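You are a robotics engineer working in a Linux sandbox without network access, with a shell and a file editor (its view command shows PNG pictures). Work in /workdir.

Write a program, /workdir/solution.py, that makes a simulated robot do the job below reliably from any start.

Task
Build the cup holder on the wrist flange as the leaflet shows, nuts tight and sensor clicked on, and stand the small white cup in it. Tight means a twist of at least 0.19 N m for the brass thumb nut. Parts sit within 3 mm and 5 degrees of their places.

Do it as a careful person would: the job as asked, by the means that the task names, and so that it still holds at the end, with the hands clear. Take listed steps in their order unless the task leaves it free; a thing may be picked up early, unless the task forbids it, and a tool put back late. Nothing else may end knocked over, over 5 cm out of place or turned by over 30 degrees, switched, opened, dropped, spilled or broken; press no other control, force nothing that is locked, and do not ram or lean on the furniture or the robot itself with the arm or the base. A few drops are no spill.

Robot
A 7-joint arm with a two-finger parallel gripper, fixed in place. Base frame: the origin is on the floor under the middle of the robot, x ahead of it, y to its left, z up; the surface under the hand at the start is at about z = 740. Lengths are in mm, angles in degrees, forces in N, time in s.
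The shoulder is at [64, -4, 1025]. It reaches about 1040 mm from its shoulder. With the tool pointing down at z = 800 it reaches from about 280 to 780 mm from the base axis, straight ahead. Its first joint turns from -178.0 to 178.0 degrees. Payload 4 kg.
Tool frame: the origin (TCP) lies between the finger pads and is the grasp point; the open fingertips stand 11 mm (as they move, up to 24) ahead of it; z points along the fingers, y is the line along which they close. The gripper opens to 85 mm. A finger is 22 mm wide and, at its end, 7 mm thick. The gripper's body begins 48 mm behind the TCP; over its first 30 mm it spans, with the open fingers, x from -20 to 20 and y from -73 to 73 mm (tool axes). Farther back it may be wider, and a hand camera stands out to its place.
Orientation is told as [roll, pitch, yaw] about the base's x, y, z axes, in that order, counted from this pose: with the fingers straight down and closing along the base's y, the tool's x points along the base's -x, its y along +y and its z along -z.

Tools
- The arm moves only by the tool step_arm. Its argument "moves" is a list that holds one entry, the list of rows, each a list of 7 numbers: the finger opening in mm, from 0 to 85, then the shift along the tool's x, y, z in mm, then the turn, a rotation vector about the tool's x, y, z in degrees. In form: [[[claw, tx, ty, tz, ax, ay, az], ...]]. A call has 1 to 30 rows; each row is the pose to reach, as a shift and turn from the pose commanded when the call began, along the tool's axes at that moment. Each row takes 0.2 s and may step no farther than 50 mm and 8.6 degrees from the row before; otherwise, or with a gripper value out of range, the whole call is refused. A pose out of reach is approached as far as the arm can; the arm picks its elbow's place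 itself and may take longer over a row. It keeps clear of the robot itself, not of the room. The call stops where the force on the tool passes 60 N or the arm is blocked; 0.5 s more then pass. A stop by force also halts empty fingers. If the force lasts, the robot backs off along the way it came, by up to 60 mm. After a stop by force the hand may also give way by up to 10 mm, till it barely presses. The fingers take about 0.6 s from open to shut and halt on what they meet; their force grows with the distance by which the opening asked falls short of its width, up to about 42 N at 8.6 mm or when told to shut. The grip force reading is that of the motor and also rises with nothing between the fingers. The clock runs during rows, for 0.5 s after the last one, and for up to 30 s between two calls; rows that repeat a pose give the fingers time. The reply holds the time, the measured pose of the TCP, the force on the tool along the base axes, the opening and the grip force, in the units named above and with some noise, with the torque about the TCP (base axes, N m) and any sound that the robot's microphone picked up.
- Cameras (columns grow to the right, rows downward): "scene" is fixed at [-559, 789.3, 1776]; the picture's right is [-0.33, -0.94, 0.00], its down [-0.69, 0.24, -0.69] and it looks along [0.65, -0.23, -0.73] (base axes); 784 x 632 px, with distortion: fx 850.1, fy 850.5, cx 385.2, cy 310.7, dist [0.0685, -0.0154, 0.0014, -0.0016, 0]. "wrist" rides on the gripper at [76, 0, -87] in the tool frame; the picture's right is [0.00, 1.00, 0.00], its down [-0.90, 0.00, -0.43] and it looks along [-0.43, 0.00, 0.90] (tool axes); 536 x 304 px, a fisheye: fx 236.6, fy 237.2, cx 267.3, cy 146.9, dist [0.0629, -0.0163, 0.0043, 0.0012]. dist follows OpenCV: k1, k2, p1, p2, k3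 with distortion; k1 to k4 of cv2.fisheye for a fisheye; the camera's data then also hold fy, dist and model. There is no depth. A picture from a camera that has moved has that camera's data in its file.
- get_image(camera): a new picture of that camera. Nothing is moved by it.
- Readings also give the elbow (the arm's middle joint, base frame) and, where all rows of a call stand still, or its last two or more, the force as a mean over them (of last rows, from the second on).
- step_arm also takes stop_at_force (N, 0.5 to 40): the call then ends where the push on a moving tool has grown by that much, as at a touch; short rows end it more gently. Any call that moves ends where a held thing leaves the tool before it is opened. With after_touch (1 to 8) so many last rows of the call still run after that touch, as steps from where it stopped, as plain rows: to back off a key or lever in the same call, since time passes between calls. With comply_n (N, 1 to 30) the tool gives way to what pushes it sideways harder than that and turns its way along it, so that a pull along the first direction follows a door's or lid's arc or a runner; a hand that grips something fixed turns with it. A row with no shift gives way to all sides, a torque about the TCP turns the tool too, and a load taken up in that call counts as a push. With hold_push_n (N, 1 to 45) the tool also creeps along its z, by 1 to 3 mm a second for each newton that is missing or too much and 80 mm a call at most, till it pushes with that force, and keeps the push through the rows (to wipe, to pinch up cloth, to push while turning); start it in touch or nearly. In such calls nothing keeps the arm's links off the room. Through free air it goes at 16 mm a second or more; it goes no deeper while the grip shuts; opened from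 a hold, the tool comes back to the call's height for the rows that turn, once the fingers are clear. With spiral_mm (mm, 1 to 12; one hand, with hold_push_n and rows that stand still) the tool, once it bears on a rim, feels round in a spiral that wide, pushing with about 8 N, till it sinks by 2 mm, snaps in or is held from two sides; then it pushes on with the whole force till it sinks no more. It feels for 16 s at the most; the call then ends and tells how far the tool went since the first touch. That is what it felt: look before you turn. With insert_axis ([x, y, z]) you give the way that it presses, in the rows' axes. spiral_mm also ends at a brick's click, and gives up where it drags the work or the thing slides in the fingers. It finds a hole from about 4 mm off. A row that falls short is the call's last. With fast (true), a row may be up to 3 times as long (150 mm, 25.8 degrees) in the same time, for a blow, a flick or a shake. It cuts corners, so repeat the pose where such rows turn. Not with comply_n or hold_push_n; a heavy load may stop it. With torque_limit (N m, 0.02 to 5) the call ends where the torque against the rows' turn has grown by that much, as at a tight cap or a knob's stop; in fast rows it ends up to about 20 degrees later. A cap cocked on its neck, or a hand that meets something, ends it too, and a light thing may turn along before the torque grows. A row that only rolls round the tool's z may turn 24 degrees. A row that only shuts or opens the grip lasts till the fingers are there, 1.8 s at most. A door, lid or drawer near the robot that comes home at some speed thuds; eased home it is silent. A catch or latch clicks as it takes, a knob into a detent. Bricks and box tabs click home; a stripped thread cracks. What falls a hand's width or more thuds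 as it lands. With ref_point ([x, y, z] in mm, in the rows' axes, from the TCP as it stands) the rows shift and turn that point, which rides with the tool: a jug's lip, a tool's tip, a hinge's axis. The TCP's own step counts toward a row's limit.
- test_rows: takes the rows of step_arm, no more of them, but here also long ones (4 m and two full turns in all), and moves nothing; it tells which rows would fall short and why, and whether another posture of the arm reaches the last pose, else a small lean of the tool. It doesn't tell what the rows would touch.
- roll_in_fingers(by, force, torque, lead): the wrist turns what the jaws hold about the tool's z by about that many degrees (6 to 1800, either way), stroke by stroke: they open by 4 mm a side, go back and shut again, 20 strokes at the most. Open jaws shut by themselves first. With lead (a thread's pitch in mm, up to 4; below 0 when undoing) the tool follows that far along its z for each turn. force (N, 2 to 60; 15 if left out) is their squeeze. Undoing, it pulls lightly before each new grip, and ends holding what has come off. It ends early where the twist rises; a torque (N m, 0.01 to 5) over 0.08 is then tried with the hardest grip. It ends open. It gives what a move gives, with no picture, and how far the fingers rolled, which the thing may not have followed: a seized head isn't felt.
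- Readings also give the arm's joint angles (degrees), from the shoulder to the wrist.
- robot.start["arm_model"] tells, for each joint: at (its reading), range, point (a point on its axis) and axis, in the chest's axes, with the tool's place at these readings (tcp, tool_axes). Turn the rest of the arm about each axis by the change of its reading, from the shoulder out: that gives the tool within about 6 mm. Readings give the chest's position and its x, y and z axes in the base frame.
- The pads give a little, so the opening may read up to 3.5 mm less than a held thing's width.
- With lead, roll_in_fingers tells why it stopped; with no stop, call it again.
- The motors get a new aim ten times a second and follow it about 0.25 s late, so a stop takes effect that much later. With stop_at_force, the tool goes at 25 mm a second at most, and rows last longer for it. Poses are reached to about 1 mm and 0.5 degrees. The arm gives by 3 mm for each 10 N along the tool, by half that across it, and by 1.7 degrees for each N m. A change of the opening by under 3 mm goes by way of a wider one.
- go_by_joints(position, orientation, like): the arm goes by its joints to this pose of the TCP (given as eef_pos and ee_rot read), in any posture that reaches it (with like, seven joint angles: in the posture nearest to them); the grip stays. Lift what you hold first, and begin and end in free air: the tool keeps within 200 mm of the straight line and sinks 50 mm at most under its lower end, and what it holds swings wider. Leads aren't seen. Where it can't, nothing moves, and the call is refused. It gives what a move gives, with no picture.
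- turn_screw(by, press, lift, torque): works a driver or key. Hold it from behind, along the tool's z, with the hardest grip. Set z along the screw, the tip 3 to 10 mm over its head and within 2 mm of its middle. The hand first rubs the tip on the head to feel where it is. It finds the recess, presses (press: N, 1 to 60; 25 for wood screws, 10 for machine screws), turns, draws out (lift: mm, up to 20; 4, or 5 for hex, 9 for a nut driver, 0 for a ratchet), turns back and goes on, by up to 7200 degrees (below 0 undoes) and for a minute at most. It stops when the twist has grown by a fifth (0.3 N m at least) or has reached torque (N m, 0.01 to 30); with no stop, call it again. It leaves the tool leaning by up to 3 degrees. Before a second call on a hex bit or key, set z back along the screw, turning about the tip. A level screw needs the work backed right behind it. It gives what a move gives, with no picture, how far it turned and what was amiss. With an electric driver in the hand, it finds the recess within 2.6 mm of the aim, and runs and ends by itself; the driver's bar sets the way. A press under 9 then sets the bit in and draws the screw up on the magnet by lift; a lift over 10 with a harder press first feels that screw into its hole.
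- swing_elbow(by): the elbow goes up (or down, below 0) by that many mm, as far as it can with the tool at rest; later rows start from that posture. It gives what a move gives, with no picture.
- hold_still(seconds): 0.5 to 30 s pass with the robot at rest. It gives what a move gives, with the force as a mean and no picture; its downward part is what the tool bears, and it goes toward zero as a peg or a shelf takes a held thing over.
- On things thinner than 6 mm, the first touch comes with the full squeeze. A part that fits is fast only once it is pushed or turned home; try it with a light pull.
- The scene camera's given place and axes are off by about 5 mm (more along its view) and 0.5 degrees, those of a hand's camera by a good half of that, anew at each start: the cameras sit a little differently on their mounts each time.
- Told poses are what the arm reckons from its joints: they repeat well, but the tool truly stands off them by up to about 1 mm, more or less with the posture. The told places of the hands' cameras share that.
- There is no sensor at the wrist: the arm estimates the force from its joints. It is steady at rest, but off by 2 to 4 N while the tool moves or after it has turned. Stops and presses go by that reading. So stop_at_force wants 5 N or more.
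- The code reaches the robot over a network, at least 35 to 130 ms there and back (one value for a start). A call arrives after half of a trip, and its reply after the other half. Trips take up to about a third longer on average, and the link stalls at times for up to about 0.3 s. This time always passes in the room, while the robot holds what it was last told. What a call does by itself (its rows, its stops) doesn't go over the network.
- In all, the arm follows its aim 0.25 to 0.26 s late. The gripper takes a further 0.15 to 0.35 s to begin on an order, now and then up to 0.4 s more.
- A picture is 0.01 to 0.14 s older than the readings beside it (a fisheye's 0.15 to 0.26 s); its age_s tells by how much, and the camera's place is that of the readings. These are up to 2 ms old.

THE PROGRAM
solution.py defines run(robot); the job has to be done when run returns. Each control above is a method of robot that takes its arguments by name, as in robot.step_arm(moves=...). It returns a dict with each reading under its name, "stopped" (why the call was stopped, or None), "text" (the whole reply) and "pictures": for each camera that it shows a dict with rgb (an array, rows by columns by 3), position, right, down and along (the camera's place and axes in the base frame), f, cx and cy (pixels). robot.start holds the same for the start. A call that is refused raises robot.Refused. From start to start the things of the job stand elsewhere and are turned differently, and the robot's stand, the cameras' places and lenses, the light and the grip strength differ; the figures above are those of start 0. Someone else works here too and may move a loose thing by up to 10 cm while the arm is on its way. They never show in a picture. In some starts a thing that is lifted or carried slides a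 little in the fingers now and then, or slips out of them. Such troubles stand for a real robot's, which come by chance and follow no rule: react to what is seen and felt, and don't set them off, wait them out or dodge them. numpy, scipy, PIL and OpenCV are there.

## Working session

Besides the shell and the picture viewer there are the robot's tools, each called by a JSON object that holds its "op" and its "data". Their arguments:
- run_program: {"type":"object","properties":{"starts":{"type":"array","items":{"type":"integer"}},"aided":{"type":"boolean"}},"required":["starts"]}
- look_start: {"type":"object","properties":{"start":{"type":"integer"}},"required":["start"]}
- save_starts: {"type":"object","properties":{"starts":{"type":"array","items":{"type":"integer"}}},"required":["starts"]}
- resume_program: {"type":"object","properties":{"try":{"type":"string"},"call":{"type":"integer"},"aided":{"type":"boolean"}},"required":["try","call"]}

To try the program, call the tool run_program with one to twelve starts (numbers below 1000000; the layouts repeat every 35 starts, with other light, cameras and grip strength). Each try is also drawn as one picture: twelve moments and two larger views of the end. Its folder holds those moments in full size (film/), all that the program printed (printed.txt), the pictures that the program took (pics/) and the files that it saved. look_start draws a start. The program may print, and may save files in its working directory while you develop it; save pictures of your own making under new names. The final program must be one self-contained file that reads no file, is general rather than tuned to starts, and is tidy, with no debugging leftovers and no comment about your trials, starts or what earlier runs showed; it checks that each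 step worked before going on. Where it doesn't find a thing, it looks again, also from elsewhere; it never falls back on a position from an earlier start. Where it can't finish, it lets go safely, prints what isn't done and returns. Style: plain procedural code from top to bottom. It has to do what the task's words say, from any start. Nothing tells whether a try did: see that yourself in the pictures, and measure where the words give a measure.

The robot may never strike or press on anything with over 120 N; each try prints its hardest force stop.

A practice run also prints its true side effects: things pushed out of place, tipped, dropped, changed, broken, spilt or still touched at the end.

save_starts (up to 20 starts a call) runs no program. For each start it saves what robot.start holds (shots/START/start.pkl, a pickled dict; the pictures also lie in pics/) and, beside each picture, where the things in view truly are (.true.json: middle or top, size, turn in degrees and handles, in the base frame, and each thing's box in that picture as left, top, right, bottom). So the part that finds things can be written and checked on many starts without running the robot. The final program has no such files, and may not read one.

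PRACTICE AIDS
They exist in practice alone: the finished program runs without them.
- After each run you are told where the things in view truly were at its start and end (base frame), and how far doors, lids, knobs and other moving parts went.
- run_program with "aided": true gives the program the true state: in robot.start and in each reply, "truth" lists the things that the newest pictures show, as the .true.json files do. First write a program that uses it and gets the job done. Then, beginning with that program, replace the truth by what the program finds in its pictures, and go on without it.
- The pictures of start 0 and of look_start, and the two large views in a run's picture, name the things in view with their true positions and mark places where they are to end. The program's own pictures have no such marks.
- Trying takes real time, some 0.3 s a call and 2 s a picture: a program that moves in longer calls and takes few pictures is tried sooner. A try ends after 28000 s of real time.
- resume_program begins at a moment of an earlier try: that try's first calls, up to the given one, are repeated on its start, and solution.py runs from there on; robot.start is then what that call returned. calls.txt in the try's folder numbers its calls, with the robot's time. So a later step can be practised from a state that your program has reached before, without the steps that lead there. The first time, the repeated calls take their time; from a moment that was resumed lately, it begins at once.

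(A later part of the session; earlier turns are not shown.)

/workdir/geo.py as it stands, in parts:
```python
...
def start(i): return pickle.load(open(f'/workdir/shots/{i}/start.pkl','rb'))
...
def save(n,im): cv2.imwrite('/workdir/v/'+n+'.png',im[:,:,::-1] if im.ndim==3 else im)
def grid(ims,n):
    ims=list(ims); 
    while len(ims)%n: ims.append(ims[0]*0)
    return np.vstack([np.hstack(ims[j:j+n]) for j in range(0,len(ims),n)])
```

View /workdir/v/t.png

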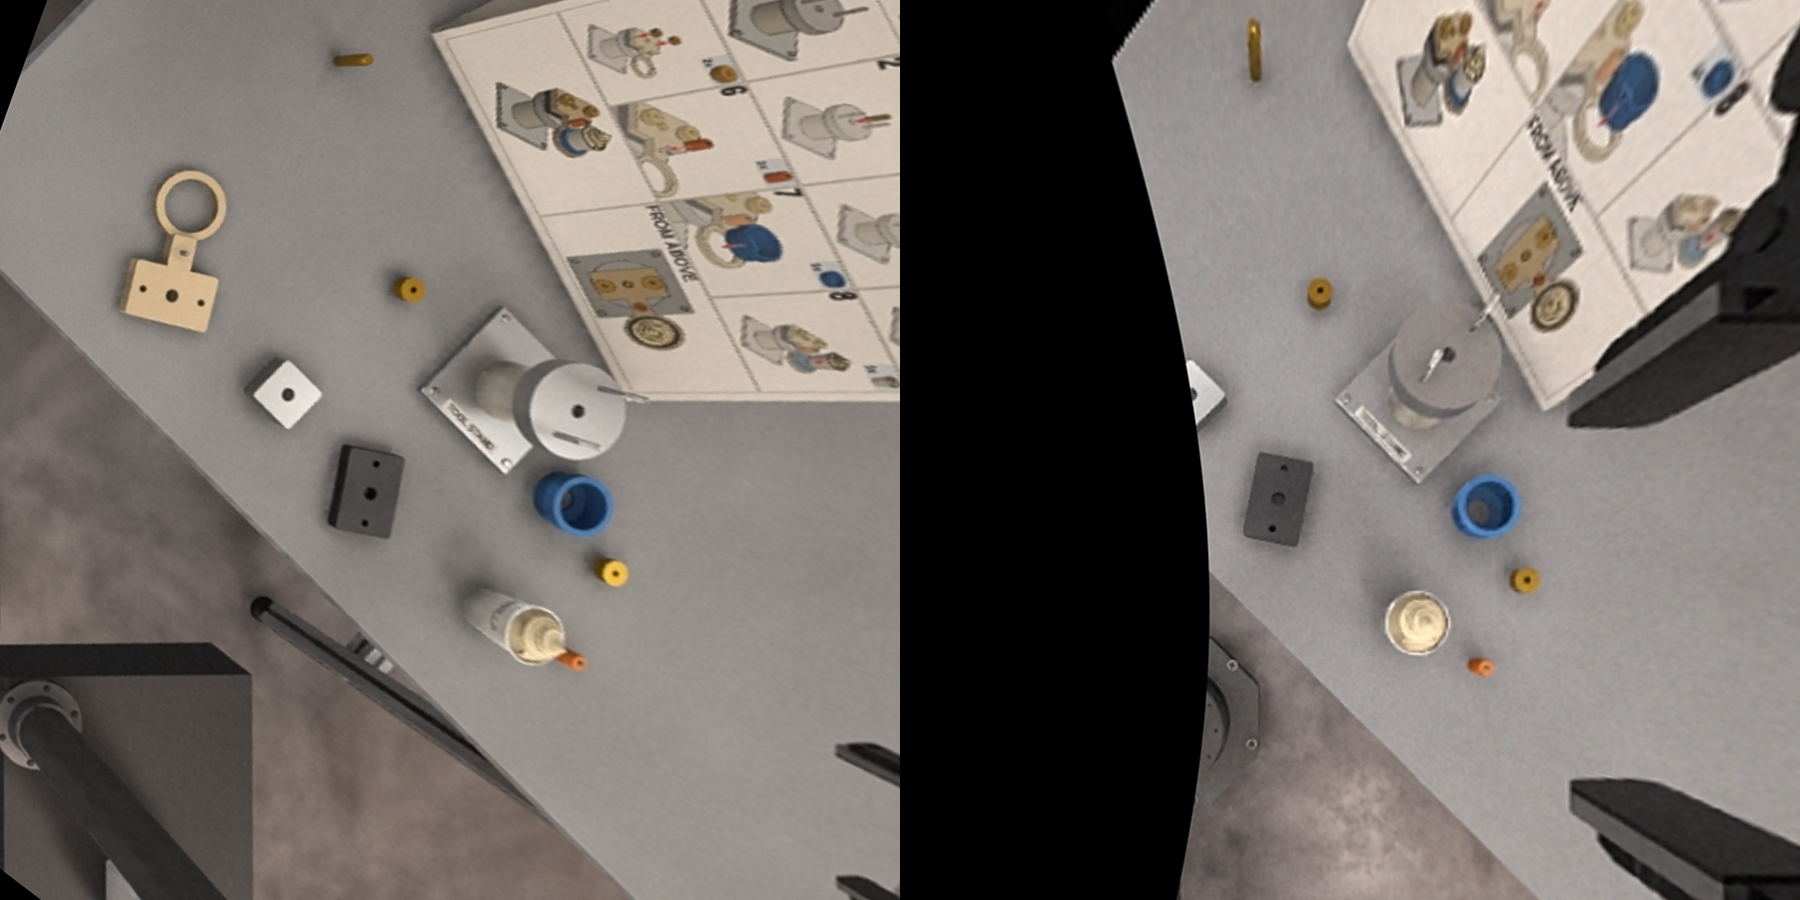

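```bash
cd /workdir; cat > solution.py <<'E'
import numpy as np, pickle, time
from scipy.spatial.transform import Rotation as Rot
R0=np.diag([-1.,1,-1])
def rot(r): return Rot.from_euler('xyz',r,degrees=True).as_matrix()@R0
def run(robot):
    S={'r':robot.start}; log=[]
    def go(p,e,g=85):
        r=S['r']; R=rot(r['ee_rot']); d=R.T@(np.array(p,float)-r['eef_pos']); w=Rot.from_matrix(R.T@rot(e)).as_rotvec(degrees=True)
        n=int(max(np.linalg.norm(d)/40,np.linalg.norm(w)/8))+1
        rows=[[g,*(d*k/n),*(w*k/n)] for k in range(1,n+1)]
        t=time.time()
        S['r']=robot.step_arm(moves=[[list(map(float,x)) for x in rows]])
        print(p,e,time.time()-t,list(S['r'].keys()),list(S['r'].get('pictures',{}).keys())); print(S['r']['text'])
    def pic(name,cam='wrist'):
        t=time.time()
        r=robot.get_image(camera=cam)
        print('pic',time.time()-t,r['text'])
        log.append((name,S['r']['eef_pos'],S['r']['ee_rot'],r['pictures'][cam],r.get('truth')))
    go([397,511,1076],[0,0,45]); pic('a')
    go([420,590,1000],[0,-25,28]); pic('leaf0')
    go([400,560,950],[0,-25,28]); pic('leaf1')
    go([380,720,900],[0,-25,28]); pic('leaf2')
    go([460,560,900],[0,-25,28]); pic('leaf3')
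    go([397,511,950],[0,0,45]); pic('st')
    for y in (45,0,-45,90,135):
        go([397,511,885],[0,0,y]); pic('st%d'%y)
    go([397,511,900],[0,0,45])
    for n,p,z in (('nut',(318,605),790),('pin',(255,834),810),('arm',(90,648),810),('blk',(191,502),800),('spc',(277,401),790),('cup',(400,280),860),('sen',(476,235),800),('lin',(479,391),800)):
        go([*p,900],[0,0,45]); pic(n+'h')
        go([*p,z],[0,0,45]); pic(n)
        go([*p,900],[0,0,45])
    pickle.dump(log,open('log.pkl','wb'))
E
```

```text
(no output)
```

{"op": "run_program", "data": {"starts": [0], "aided": true}}

```text
start 0: the program ran to its end; ended at 62 s after 63 calls; force stops 0; side effects: none; picture: runs/004_start0/film.png
truly, at the start (base frame, mm): brass centring pin middle [255.0, 834.0, 760.0], turned -40.0 degrees; black spacer plate middle [277.0, 401.0, 746.0], turned 169.0 degrees; beige ring arm middle [90.0, 648.0, 750.0], turned 76.0 degrees; blue ring liner middle [479.0, 391.0, 752.0], turned -124.0 degrees; small white vanilla cup middle [400.0, 280.0, 781.0], turned -135.0 degrees; brass thumb nut middle [318.0, 605.0, 747.0], turned -83.0 degrees; brass thumb nut middle [521.0, 320.0, 747.0], turned -49.0 degrees; orange cup sensor middle [476.0, 235.0, 751.0], turned -175.0 degrees; steel pin block middle [191.0, 502.0, 748.0], turned -45.0 degrees
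truly, at the end (base frame, mm): brass centring pin middle [255.0, 834.0, 760.0], turned -40.0 degrees; black spacer plate middle [277.0, 401.0, 746.0], turned 169.0 degrees; beige ring arm middle [90.0, 648.0, 750.0], turned 76.0 degrees; blue ring liner middle [570.0, 422.0, 752.0], turned -122.0 degrees; small white vanilla cup middle [400.0, 280.0, 781.0], turned -135.0 degrees; brass thumb nut middle [318.0, 605.0, 747.0], turned -83.0 degrees; brass thumb nut middle [521.0, 320.0, 747.0], turned -49.0 degrees; orange cup sensor middle [476.0, 235.0, 751.0], turned -175.0 degrees; leaflet middle [531.0, 721.0, 873.0], turned -62.0 degrees; steel pin block middle [191.0, 502.0, 748.0], turned -45.0 degrees
0.0, -0.5, 44.6]
wrist_force: [0.6, -0.2, -1.4]
wrist_torque: [-0.03, 0.07, -0.19]
width: 85.2
gripper_force: 0.1
joint angles: [-9.2, 72.0, -98.9, 91.8, 71.8, 97.6, 139.4]
elbow: [450.9, -77.0, 1161.0]
joints allow a turn about the tool's z of: [360.0, -40.0]
chest position: [-0.0, -0.1, 1024.8]
chest axes: [[1.0, 0.0, 0.0], [0.0, 1.0, 0.0], [0.0, 0.0, 1.0]]
[479, 391, 900] [0, 0, 45] 0.8299083709716797 ['stopped', 'text', 'time_s', 'eef_pos', 'ee_rot', 'wrist_force', 'wrist_torque', 'width', 'gripper_force', 'joint angles', 'elbow', "joints allow a turn about the tool's z of", 'chest position', 'chest axes', 'truth', 'pictures'] []
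time_s: 58.7
eef_pos: [478.5, 391.7, 899.0]
ee_rot: [0.0, 0.3, 45.0]
wrist_force: [1.1, 0.3, -2.7]
wrist_torque: [-0.22, 0.09, -0.03]
width: 85.2
gripper_force: 0.1
joint angles: [13.9, 72.8, -92.9, 68.9, 74.7, 98.9, 140.6]
elbow: [451.1, 83.9, 1155.0]
joints allow a turn about the tool's z of: [360.0, -30.0]
chest position: [-0.0, -0.1, 1024.8]
chest axes: [[1.0, 0.0001, 0.0], [-0.0001, 1.0, 0.0], [0.0, 0.0, 1.0]]
pic 1.1665735244750977 taken
[479, 391, 800] [0, 0, 45] 0.8781096935272217 ['stopped', 'text', 'time_s', 'eef_pos', 'ee_rot', 'wrist_force', 'wrist_torque', 'width', 'gripper_force', 'joint angles', 'elbow', "joints allow a turn about the tool's z of", 'chest position', 'chest axes', 'truth', 'pictures'] []
time_s: 60.0
eef_pos: [479.2, 390.7, 799.4]
ee_rot: [0.0, 0.3, 45.0]
wrist_force: [1.7, -0.4, -0.6]
wrist_torque: [-0.02, 0.15, 0.04]
width: 85.2
gripper_force: 0.0
joint angles: [12.4, 80.9, -88.4, 75.0, 80.6, 91.1, 137.6]
elbow: [467.1, 78.1, 1098.0]
joints allow a turn about the tool's z of: [360.0, -30.0]
chest position: [-0.0, -0.1, 1024.8]
chest axes: [[1.0, 0.0, 0.0], [0.0, 1.0, 0.0], [0.0, 0.0, 1.0]]
pic 1.205672025680542 taken
[479, 391, 900] [0, 0, 45] 1.33396577835083 ['stopped', 'text', 'time_s', 'eef_pos', 'ee_rot', 'wrist_force', 'wrist_torque', 'width', 'gripper_force', 'joint angles', 'elbow', "joints allow a turn about the tool's z of", 'chest position', 'chest axes', 'truth', 'pictures'] []
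time_s: 62.0
eef_pos: [478.8, 390.3, 900.2]
ee_rot: [0.2, -0.2, 45.0]
wrist_force: [3.0, -1.6, -1.3]
wrist_torque: [0.18, 0.41, 0.03]
width: 85.2
gripper_force: 0.0
joint angles: [13.3, 72.6, -92.9, 69.7, 74.5, 98.3, 140.4]
elbow: [452.1, 80.1, 1156.0]
joints allow a turn about the tool's z of: [360.0, -30.0]
chest position: [-0.0, -0.1, 1024.8]
chest axes: [[1.0, 0.0, 0.0], [0.0, 1.0, 0.0], [0.0, 0.0, 1.0]]
```

```bash
cd /workdir; ls runs/004_start0 runs/004_start0/pics | head -30; head -5 runs/004_start0/calls.txt; grep -E "^\[|eef_pos:|ee_rot:|joint angles:|allow a turn.*:" runs/004_start0/printed.txt | cut -c1-60 | paste - - - - - | cut -c1-260 | head -40; python3 -c "
from geo import *
L=pickle.load(open('runs/004_start0/log.pkl','rb'))
print([l[0] for l in L])
print(L[0][4])
save('t',grid([cv2.resize(l[3]['rgb'],None,fx=1.8,fy=1.8,interpolation=cv2.INTER_CUBIC) for l in L[1:7]],2))
"
```

```text
runs/004_start0:
calls.txt
film
film.png
log.pkl
pics
printed.txt
solution.py

runs/004_start0/pics:
000_scene.json
000_scene.png
000_wrist.json
000_wrist.png
002_wrist.json
002_wrist.png
004_wrist.json
004_wrist.png
006_wrist.json
006_wrist.png
009_wrist.json
009_wrist.png
011_wrist.json
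011_wrist.png
013_wrist.json
013_wrist.png
016_wrist.json
016_wrist.png
018_wrist.json
018_wrist.png
1 1.8 s step_arm
2 1.9 s get_image
3 3.5 s step_arm
4 3.6 s get_image
5 4.8 s step_arm
[397, 511, 1076] [0, 0, 45] 0.9080996513366699 ['stopped', '	eef_pos: [396.4, 511.1, 1075.7]	ee_rot: [0.1, 0.1, 44.8]	joint angles: [53.1, 47.4, -13.5, 29.6, 10.0, 103.6, 164.9]	joints allow a turn about the tool's z of: [350.0, -10.0]
[420, 590, 1000] [0, -25, 28] 0.8166863918304443 ['stopped',	eef_pos: [420.1, 589.9, 1001.0]	ee_rot: [-0.2, -25.1, 28.5]	joint angles: [60.2, 41.2, -10.4, 60.7, 25.7, 60.7, 132.4]	joints allow a turn about the tool's z of: [350.0, -50.0]
[400, 560, 950] [0, -25, 28] 0.7216923236846924 ['stopped', 	eef_pos: [400.1, 559.9, 949.5]	ee_rot: [0.2, -25.0, 27.7]	joint angles: [60.5, 38.5, -9.2, 75.5, 28.1, 49.5, 125.7]	joints allow a turn about the tool's z of: [360.0, -60.0]
[380, 720, 900] [0, -25, 28] 0.8136014938354492 ['stopped', 	eef_pos: [380.0, 720.8, 900.2]	ee_rot: [0.0, -24.9, 27.7]	joint angles: [70.5, 64.3, -9.4, 31.2, 28.0, 68.6, 127.8]	joints allow a turn about the tool's z of: [320.0, -50.0]
[460, 560, 900] [0, -25, 28] 1.0773766040802002 ['stopped', 	eef_pos: [460.2, 560.7, 899.7]	ee_rot: [0.0, -25.1, 28.2]	joint angles: [55.4, 45.1, -9.2, 72.6, 28.7, 44.4, 130.1]	joints allow a turn about the tool's z of: [360.0, -60.0]
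[397, 511, 950] [0, 0, 45] 0.9483323097229004 ['stopped', 't	eef_pos: [397.9, 510.3, 949.8]	ee_rot: [0.0, -0.1, 45.1]	joint angles: [46.9, 48.1, -23.6, 54.1, 17.7, 80.7, 159.0]	joints allow a turn about the tool's z of: [360.0, -20.0]
[397, 511, 885] [0, 0, 45] 0.5193984508514404 ['stopped', 't	eef_pos: [396.8, 510.7, 885.0]	ee_rot: [-0.1, -0.1, 45.1]	joint angles: [46.4, 51.0, -23.4, 60.7, 19.1, 71.6, 157.3]	joints allow a turn about the tool's z of: [360.0, -30.0]
[397, 511, 885] [0, 0, 0] 0.9246716499328613 ['stopped', 'te	eef_pos: [397.0, 510.9, 885.3]	ee_rot: [-0.1, 0.1, 0.0]	joint angles: [51.0, 49.7, -12.4, 60.5, 10.0, 70.8, 117.6]	joints allow a turn about the tool's z of: [330.0, -70.0]
[397, 511, 885] [0, 0, -45] 0.893632173538208 ['stopped', 't	eef_pos: [397.1, 511.1, 885.3]	ee_rot: [-0.3, 0.2, -45.0]	joint angles: [55.0, 49.2, -3.1, 60.6, 2.2, 70.6, 77.2]	joints allow a turn about the tool's z of: [280.0, -120.0]
[397, 511, 885] [0, 0, 90] 2.2571566104888916 ['stopped', 't	eef_pos: [397.7, 510.9, 885.2]	ee_rot: [-0.4, -0.2, 88.1]	joint angles: [31.5, 76.4, -94.7, 60.1, 80.8, 100.6, 175.0]	joints allow a turn about the tool's z of: [360.0, 0.0]
[397, 511, 885] [0, 0, 135] 0.7226529121398926 ['stopped', '	eef_pos: [397.2, 510.5, 884.4]	ee_rot: [-0.4, -0.1, 89.1]	joint angles: [33.1, 82.6, -107.9, 60.3, 92.8, 109.1, 175.1]	joints allow a turn about the tool's z of: [350.0, 0.0]
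[397, 511, 900] [0, 0, 45] 0.9929089546203613 ['stopped', 't	eef_pos: [397.0, 510.6, 900.0]	ee_rot: [0.3, 0.1, 45.0]	joint angles: [31.9, 75.1, -94.8, 58.3, 79.4, 101.7, 133.1]	joints allow a turn about the tool's z of: [320.0, -40.0]
[318, 605, 900] [0, 0, 45] 1.1729912757873535 ['stopped', 't	eef_pos: [318.3, 605.4, 900.4]	ee_rot: [-0.3, 0.1, 45.2]	joint angles: [49.7, 75.5, -92.5, 41.5, 82.2, 102.7, 132.8]	joints allow a turn about the tool's z of: [310.0, -40.0]
[318, 605, 790] [0, 0, 45] 1.246171474456787 ['stopped', 'te	eef_pos: [316.7, 605.6, 789.2]	ee_rot: [0.1, 0.0, 45.2]	joint angles: [46.3, 84.4, -90.2, 50.7, 85.7, 93.6, 128.0]	joints allow a turn about the tool's z of: [300.0, -40.0]
[318, 605, 900] [0, 0, 45] 0.667349100112915 ['stopped', 'te	eef_pos: [317.3, 605.3, 900.3]	ee_rot: [0.2, 0.0, 44.7]	joint angles: [49.2, 75.6, -92.8, 42.5, 82.0, 102.3, 131.8]	joints allow a turn about the tool's z of: [310.0, -40.0]
[255, 834, 900] [0, 0, 45] 1.2035815715789795 ['stopped', 't	eef_pos: [300.5, 670.9, 900.3]	ee_rot: [-0.1, -0.4, 44.6]	joint angles: [70.1, 76.3, -85.9, 2.6, 85.5, 103.2, 151.9]	joints allow a turn about the tool's z of: [320.0, -20.0]
[255, 834, 810] [0, 0, 45] 0.7300174236297607 ['stopped', 't	eef_pos: [298.1, 674.5, 896.9]	ee_rot: [0.1, -0.5, 44.7]	joint angles: [70.9, 76.6, -85.7, 1.1, 85.6, 102.7, 152.6]	joints allow a turn about the tool's z of: [320.0, -20.0]
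[255, 834, 900] [0, 0, 45] 0.5938940048217773 ['stopped', 't	eef_pos: [297.4, 676.0, 896.9]	ee_rot: [0.2, -0.8, 44.7]	joint angles: [71.0, 76.6, -85.7, 1.1, 85.6, 102.5, 152.5]	joints allow a turn about the tool's z of: [320.0, -20.0]
[90, 648, 900] [0, 0, 45] 0.9195878505706787 ['stopped', 'te	eef_pos: [90.0, 647.0, 900.5]	ee_rot: [0.0, -0.2, 44.9]	joint angles: [67.8, 74.2, -89.9, 46.5, 78.6, 100.7, 109.4]	joints allow a turn about the tool's z of: [290.0, -60.0]
[90, 648, 810] [0, 0, 45] 0.6530616283416748 ['stopped', 'te	eef_pos: [89.2, 648.2, 809.8]	ee_rot: [-0.1, 0.1, 45.4]	joint angles: [65.9, 81.4, -87.8, 52.5, 81.7, 93.6, 106.9]	joints allow a turn about the tool's z of: [290.0, -60.0]
[90, 648, 900] [0, 0, 45] 0.591137170791626 ['stopped', 'tex	eef_pos: [90.5, 647.4, 899.4]	ee_rot: [0.1, 0.1, 44.9]	joint angles: [67.8, 74.3, -89.8, 46.2, 78.3, 100.6, 109.8]	joints allow a turn about the tool's z of: [290.0, -60.0]
[191, 502, 900] [0, 0, 45] 0.7446329593658447 ['stopped', 't	eef_pos: [190.8, 501.8, 900.8]	ee_rot: [0.3, -0.1, 44.9]	joint angles: [40.3, 72.6, -96.9, 82.7, 73.5, 98.4, 99.5]	joints allow a turn about the tool's z of: [360.0, -70.0]
[191, 502, 800] [0, 0, 45] 0.697333812713623 ['stopped', 'te	eef_pos: [191.1, 502.0, 799.3]	ee_rot: [-0.2, 0.3, 44.8]	joint angles: [39.9, 81.1, -90.8, 87.9, 80.9, 91.4, 96.9]	joints allow a turn about the tool's z of: [360.0, -70.0]
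[191, 502, 900] [0, 0, 45] 0.6991705894470215 ['stopped', 't	eef_pos: [190.6, 502.0, 900.9]	ee_rot: [0.0, 0.1, 45.4]	joint angles: [40.6, 72.6, -96.8, 82.4, 73.4, 98.7, 100.1]	joints allow a turn about the tool's z of: [360.0, -70.0]
[277, 401, 900] [0, 0, 45] 1.173583745956421 ['stopped', 'te	eef_pos: [276.8, 400.9, 899.6]	ee_rot: [0.2, -0.4, 45.0]	joint angles: [21.5, 73.2, -101.7, 96.4, 72.1, 98.9, 104.0]	joints allow a turn about the tool's z of: [360.0, -70.0]
[277, 401, 790] [0, 0, 45] 0.5732951164245605 ['stopped', 't	eef_pos: [276.9, 399.6, 789.4]	ee_rot: [-0.3, 0.1, 45.0]	joint angles: [21.5, 83.0, -93.4, 102.1, 82.5, 92.2, 101.1]	joints allow a turn about the tool's z of: [360.0, -70.0]
[277, 401, 900] [0, 0, 45] 0.849616289138794 ['stopped', 'te	eef_pos: [278.1, 401.5, 899.9]	ee_rot: [-0.3, 0.0, 45.0]	joint angles: [21.9, 73.1, -101.4, 95.5, 71.9, 99.4, 104.4]	joints allow a turn about the tool's z of: [360.0, -70.0]
[400, 280, 900] [0, 0, 45] 0.989753007888794 ['stopped', 'te	eef_pos: [398.2, 279.8, 899.3]	ee_rot: [0.3, 0.2, 45.0]	joint angles: [-1.7, 72.5, -101.8, 99.0, 70.4, 98.2, 124.4]	joints allow a turn about the tool's z of: [360.0, -50.0]
[400, 280, 860] [0, 0, 45] 0.6947576999664307 ['stopped', 't	eef_pos: [401.5, 280.0, 860.4]	ee_rot: [0.1, 0.0, 45.0]	joint angles: [-2.0, 75.5, -98.3, 101.4, 74.0, 94.9, 123.8]	joints allow a turn about the tool's z of: [360.0, -50.0]
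[400, 280, 900] [0, 0, 45] 0.534437894821167 ['stopped', 'te	eef_pos: [399.7, 280.5, 900.0]	ee_rot: [0.1, 0.0, 45.0]	joint angles: [-1.7, 72.3, -101.7, 98.9, 70.5, 98.1, 124.6]	joints allow a turn about the tool's z of: [360.0, -50.0]
[476, 235, 900] [0, 0, 45] 0.5748841762542725 ['stopped', 't	eef_pos: [476.1, 233.7, 900.6]	ee_rot: [0.0, 0.1, 45.1]	joint angles: [-9.1, 72.0, -98.7, 91.4, 71.5, 97.9, 140.1]	joints allow a turn about the tool's z of: [360.0, -40.0]
[476, 235, 800] [0, 0, 45] 0.6221663951873779 ['stopped', 't	eef_pos: [476.0, 235.4, 799.5]	ee_rot: [-0.2, 0.0, 45.0]	joint angles: [-9.2, 80.6, -91.8, 97.2, 80.6, 90.8, 136.8]	joints allow a turn about the tool's z of: [360.0, -40.0]
[476, 235, 900] [0, 0, 45] 0.7742593288421631 ['stopped', 't	eef_pos: [476.0, 234.8, 900.8]	ee_rot: [0.0, -0.5, 44.6]	joint angles: [-9.2, 72.0, -98.9, 91.8, 71.8, 97.6, 139.4]	joints allow a turn about the tool's z of: [360.0, -40.0]
[479, 391, 900] [0, 0, 45] 0.8299083709716797 ['stopped', 't	eef_pos: [478.5, 391.7, 899.0]	ee_rot: [0.0, 0.3, 45.0]	joint angles: [13.9, 72.8, -92.9, 68.9, 74.7, 98.9, 140.6]	joints allow a turn about the tool's z of: [360.0, -30.0]
[479, 391, 800] [0, 0, 45] 0.8781096935272217 ['stopped', 't	eef_pos: [479.2, 390.7, 799.4]	ee_rot: [0.0, 0.3, 45.0]	joint angles: [12.4, 80.9, -88.4, 75.0, 80.6, 91.1, 137.6]	joints allow a turn about the tool's z of: [360.0, -30.0]
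[479, 391, 900] [0, 0, 45] 1.33396577835083 ['stopped', 'tex	eef_pos: [478.8, 390.3, 900.2]	ee_rot: [0.2, -0.2, 45.0]	joint angles: [13.3, 72.6, -92.9, 69.7, 74.5, 98.3, 140.4]	joints allow a turn about the tool's z of: [360.0, -30.0]
['a', 'leaf0', 'leaf1', 'leaf2', 'leaf3', 'st', 'st45', 'st0', 'st-45', 'st90', 'st135', 'nuth', 'nut', 'pinh', 'pin', 'armh', 'arm', 'blkh', 'blk', 'spch', 'spc', 'cuph', 'cup', 'senh', 'sen', 'linh', 'lin']
[{'name': 'brass centring pin', 'centre': [255.0, 834.0, 760.0], 'size': [12.0, 12.0, 40.0], 'yaw': -40.0, 'tilt': 0, 'foot_top_z': [740.0, 780.0]}, {'name': 'black spacer plate', 'centre': [277.0, 401.0, 746.0], 'size': [56.0, 84.0, 12.0], 'yaw': 169.0, 'tilt': 0, 'foot_top_z': [740.0, 752.0]}, {'name': 'beige ring arm', 'centre': [90.0, 648.0, 750.0], 'size': [155.0, 84.0, 20.0], 'yaw': 76.0, 'tilt': 0, 'foot_top_z': [740.0, 759.0]}, {'name': 'blue ring liner', 'centre': [479.0, 391.0, 752.0], 'size': [60.0, 60.0, 24.0], 'yaw': -124.0, 'tilt': 0, 'foot_top_z': [740.0, 764.0]}, {'name': 'small white vanilla cup', 'centre': [400.0, 280.0, 781.0], 'size': [57.0, 57.0, 81.0], 'yaw': -135.0, 'tilt': 0, 'foot_top_z': [740.0, 821.0]}, {'name': 'brass thumb nut', 'centre': [318.0, 605.0, 747.0], 'size': [25.0, 25.0, 15.0], 'yaw': -83.0, 'tilt': 0, 'foot_top_z': [740.0, 755.0]}, {'name': 'brass thumb nut', 'centre': [521.0, 320.0, 747.0], 'size': [25.0, 25.0, 15.0], 'yaw': -49.0, 'tilt': 0, 'foot_top_z': [740.0, 755.0]}, {'name': 'orange cup sensor', 'centre': [476.0, 235.0, 751.0], 'size': [16.0, 16.0, 23.0], 'yaw': -175.0, 'tilt': 0, 'foot_top_z': [740.0, 763.0]}, {'name': 'leaflet', 'centre': [531.0, 721.0, 873.0], 'size': [420.0, 193.0, 265.0], 'yaw': -62.0, 'tilt': 0, 'foot_top_z': [740.0, 1005.0]}, {'name': 'steel pin block', 'centre':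 [191.0, 502.0, 748.0], 'size': [50.0, 50.0, 16.0], 'yaw': -45.0, 'tilt': 0, 'foot_top_z': [740.0, 756.0]}]
```

View /workdir/v/t.png

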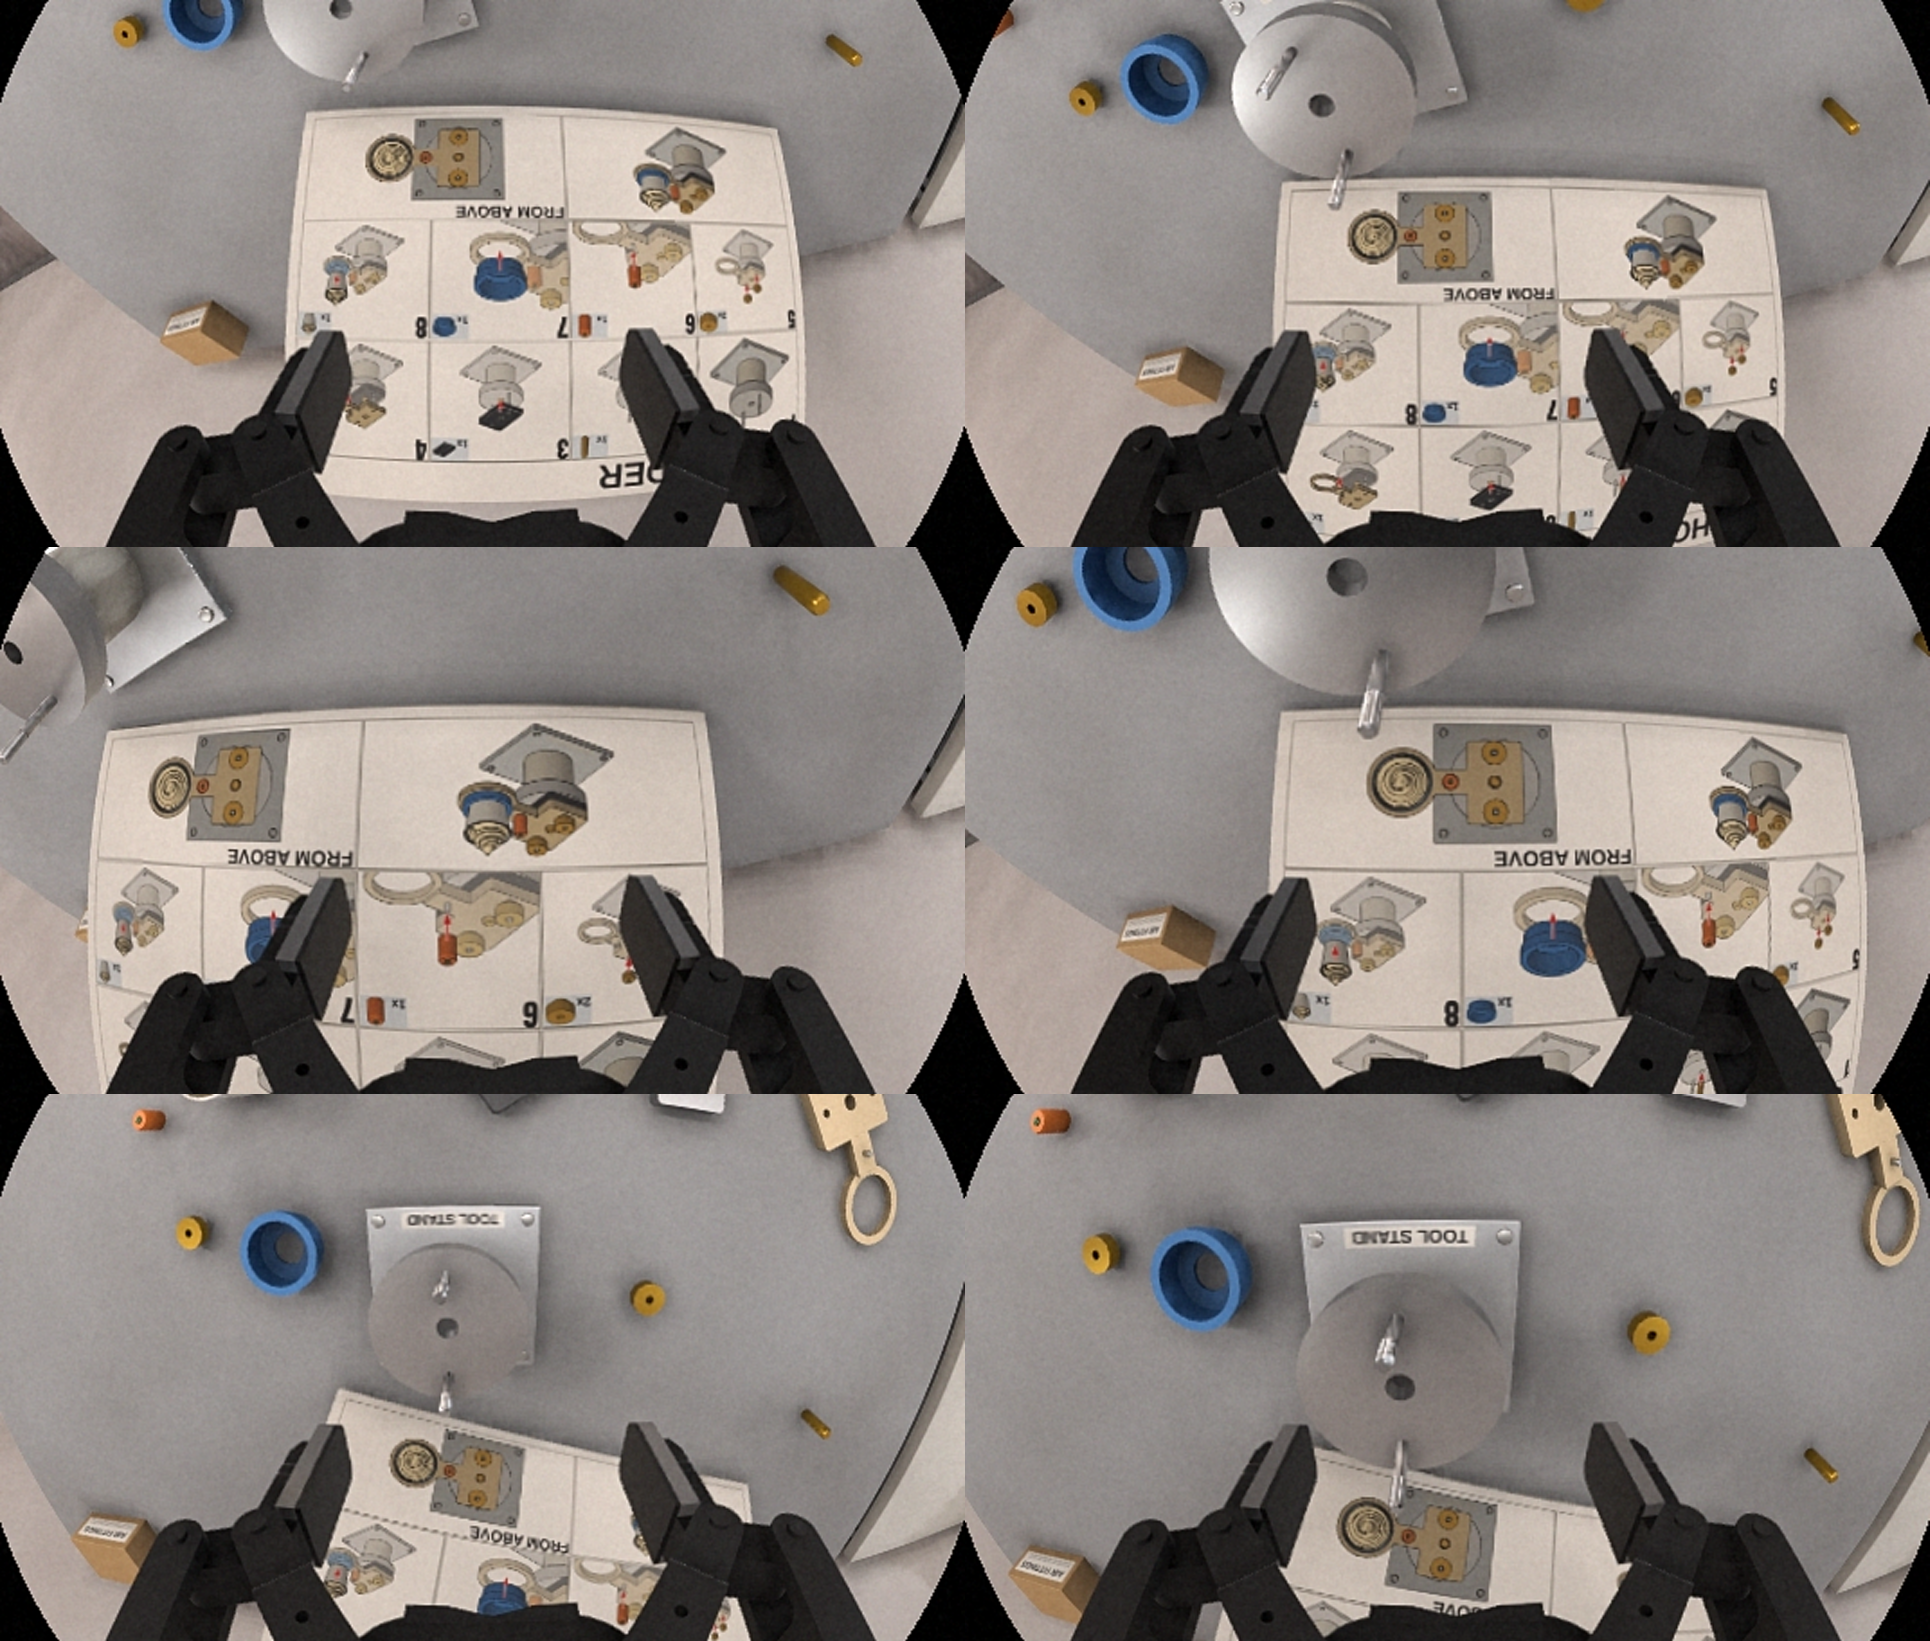

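```bash
cd /workdir; python3 -c "
from geo import *
L=pickle.load(open('runs/004_start0/log.pkl','rb'))
D={l[0]:l for l in L}
save('t',grid([cv2.resize(D[k][3]['rgb'][:,118:418],None,fx=2.1,fy=2.1,interpolation=cv2.INTER_CUBIC) for k in ['st0','st-45','st90','nut','arm','spc','cup','sen','lin']],3))
"
```

```text
(no output)
```

View /workdir/v/t.png

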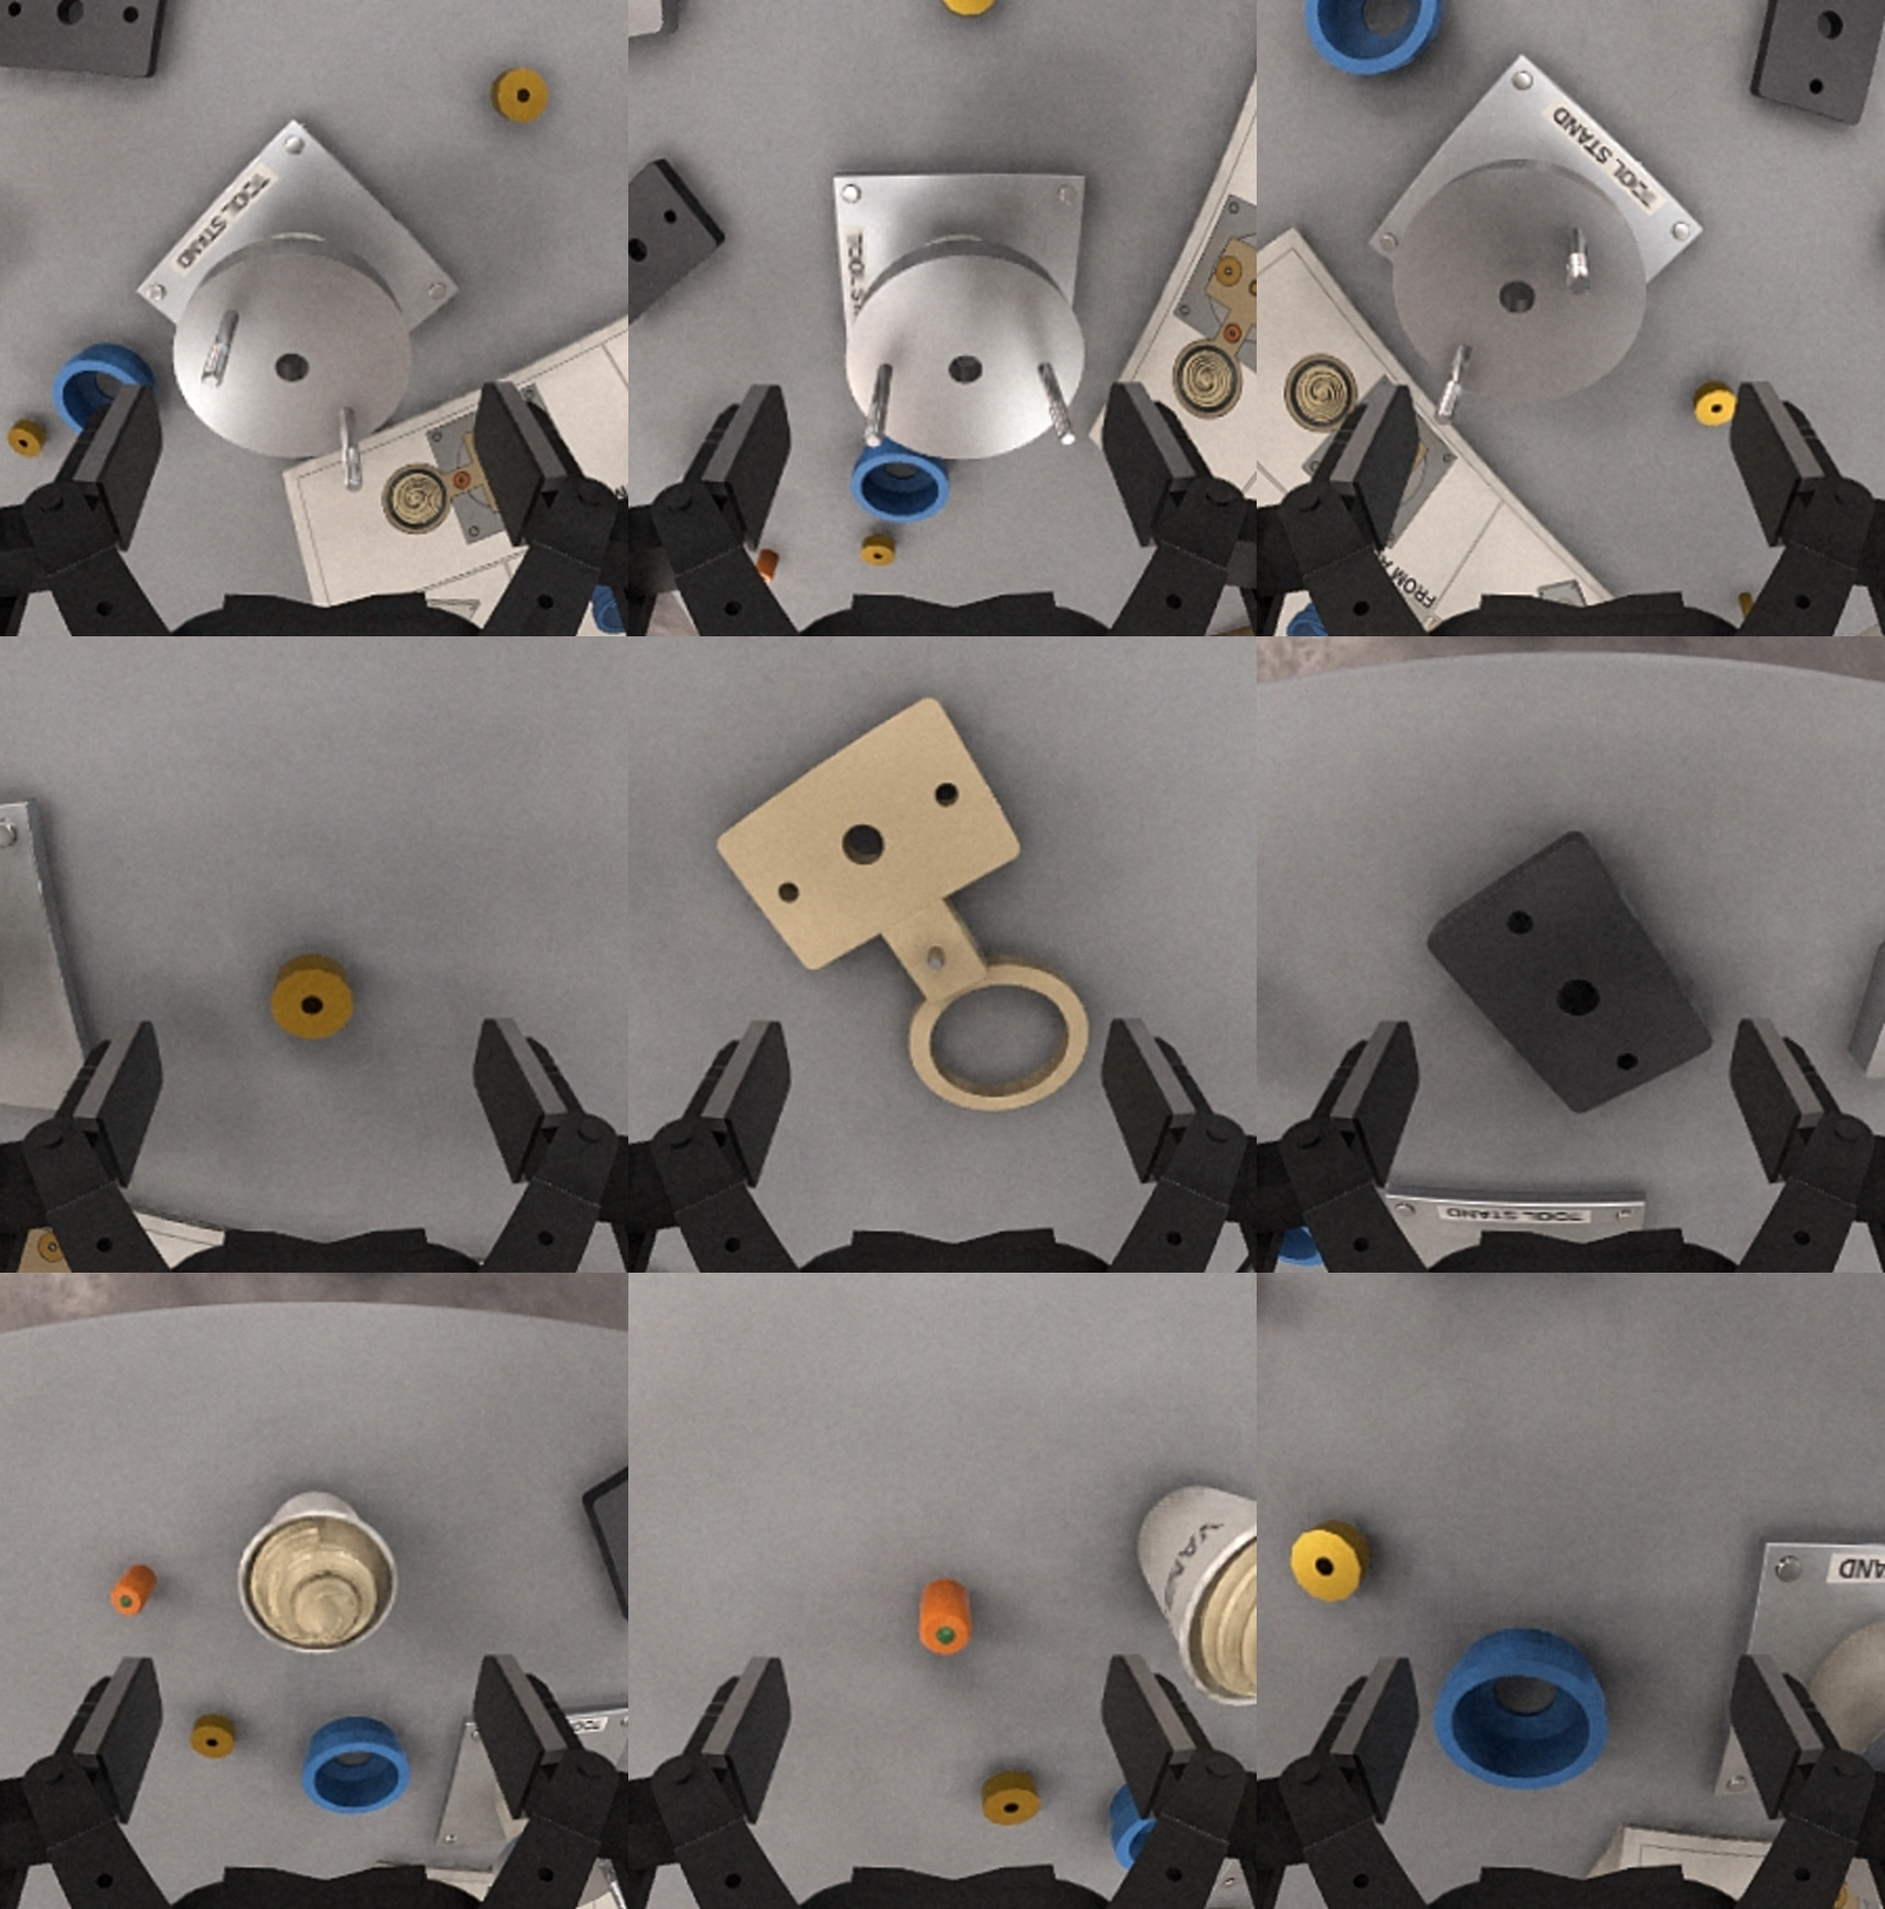

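```bash
cd /workdir; cat > solution.py <<'E'
import numpy as np, pickle, time
from scipy.spatial.transform import Rotation as Rot
R0=np.diag([-1.,1,-1])
def rot(r): return Rot.from_euler('xyz',r,degrees=True).as_matrix()@R0
def run(robot):
    S={'r':robot.start,'p':np.array(robot.start['eef_pos']),'R':rot(robot.start['ee_rot']),'g':85}; log=[]
    def go(p,yaw,tilt=0,g=None,roll=0):
        if g is not None: S['g']=g
        R=S['R']; R1=rot([roll,tilt,yaw]); d=R.T@(np.array(p,float)-S['p']); w=Rot.from_matrix(R.T@R1).as_rotvec(degrees=True)
        n=int(max(np.linalg.norm(d)/35,np.linalg.norm(w)/8))+1
        rows=[[S['g'],*(d*k/n),*(w*k/n)] for k in range(1,n+1)]
        r=S['r']=robot.step_arm(moves=[[list(map(float,x)) for x in rows]])
        S['p']=np.array(p,float); S['R']=R1
        print('go',p,yaw,tilt,r['eef_pos'],r['ee_rot'],r['joint angles'],r['stopped'])
    def pic(name,cam='wrist'):
        r=robot.hold_still(seconds=1.0)
        print('   held',r['eef_pos'],r['ee_rot'],r['wrist_force'],r['width'])
        q=robot.get_image(camera=cam)
        log.append((name,r['eef_pos'],r['ee_rot'],q['pictures'][cam],q.get('truth'),r['width'],r['joint angles']))
        S['q']=q
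    def where(n):
        return [t['centre'] for t in robot.get_image(camera='scene')['truth'] if n in t['name']][0][:2]
    c=np.array([397,511.])
    go([*c,1000],0); pic('st'); print(S['q'].keys())
    for y,t in ((20,0),(-45,0),(-90,0),(-135,0),(-200,0),(-270,0),(-200,0),(-135,-15),(-90,15),(-45,25),(-45,-20)):
        u=np.array([np.cos(np.radians(y)),np.sin(np.radians(y))])
        go([*(c+u*30),895],y,t); pic('st')
    go([*c,900],-45)
    for g in (85,60,40,25,12,0):
        go([250,650,850],-45,0,g); go([250,650,850],-45,0,g); pic('f%d'%g); pic('F%d'%g,'scene')
    go([250,650,900],-45,0,85)
    for n,z in (('nut',785),('arm',795),('block',790),('spacer',790),('cup',855),('sensor',800),('liner',795)):
        p=np.array(where(n),float)
        go([*p,900],-45); p=np.array(where(n),float)
        for y,t,o in ((-45,0,30),(-45,0,70),(-135,0,30),(-90,0,20)):
            u=np.array([np.cos(np.radians(y)),np.sin(np.radians(y))])
            if n in('sensor','liner','nut'): z=850 if y!=-45 or n!='sensor' else z
            go([*(p+u*o),max(z,850 if n=='spacer' else 0)],y,t); pic(n)
        go([*p,900],-45)
    pickle.dump(log,open('log.pkl','wb'))
E
```

```text
(no output)
```

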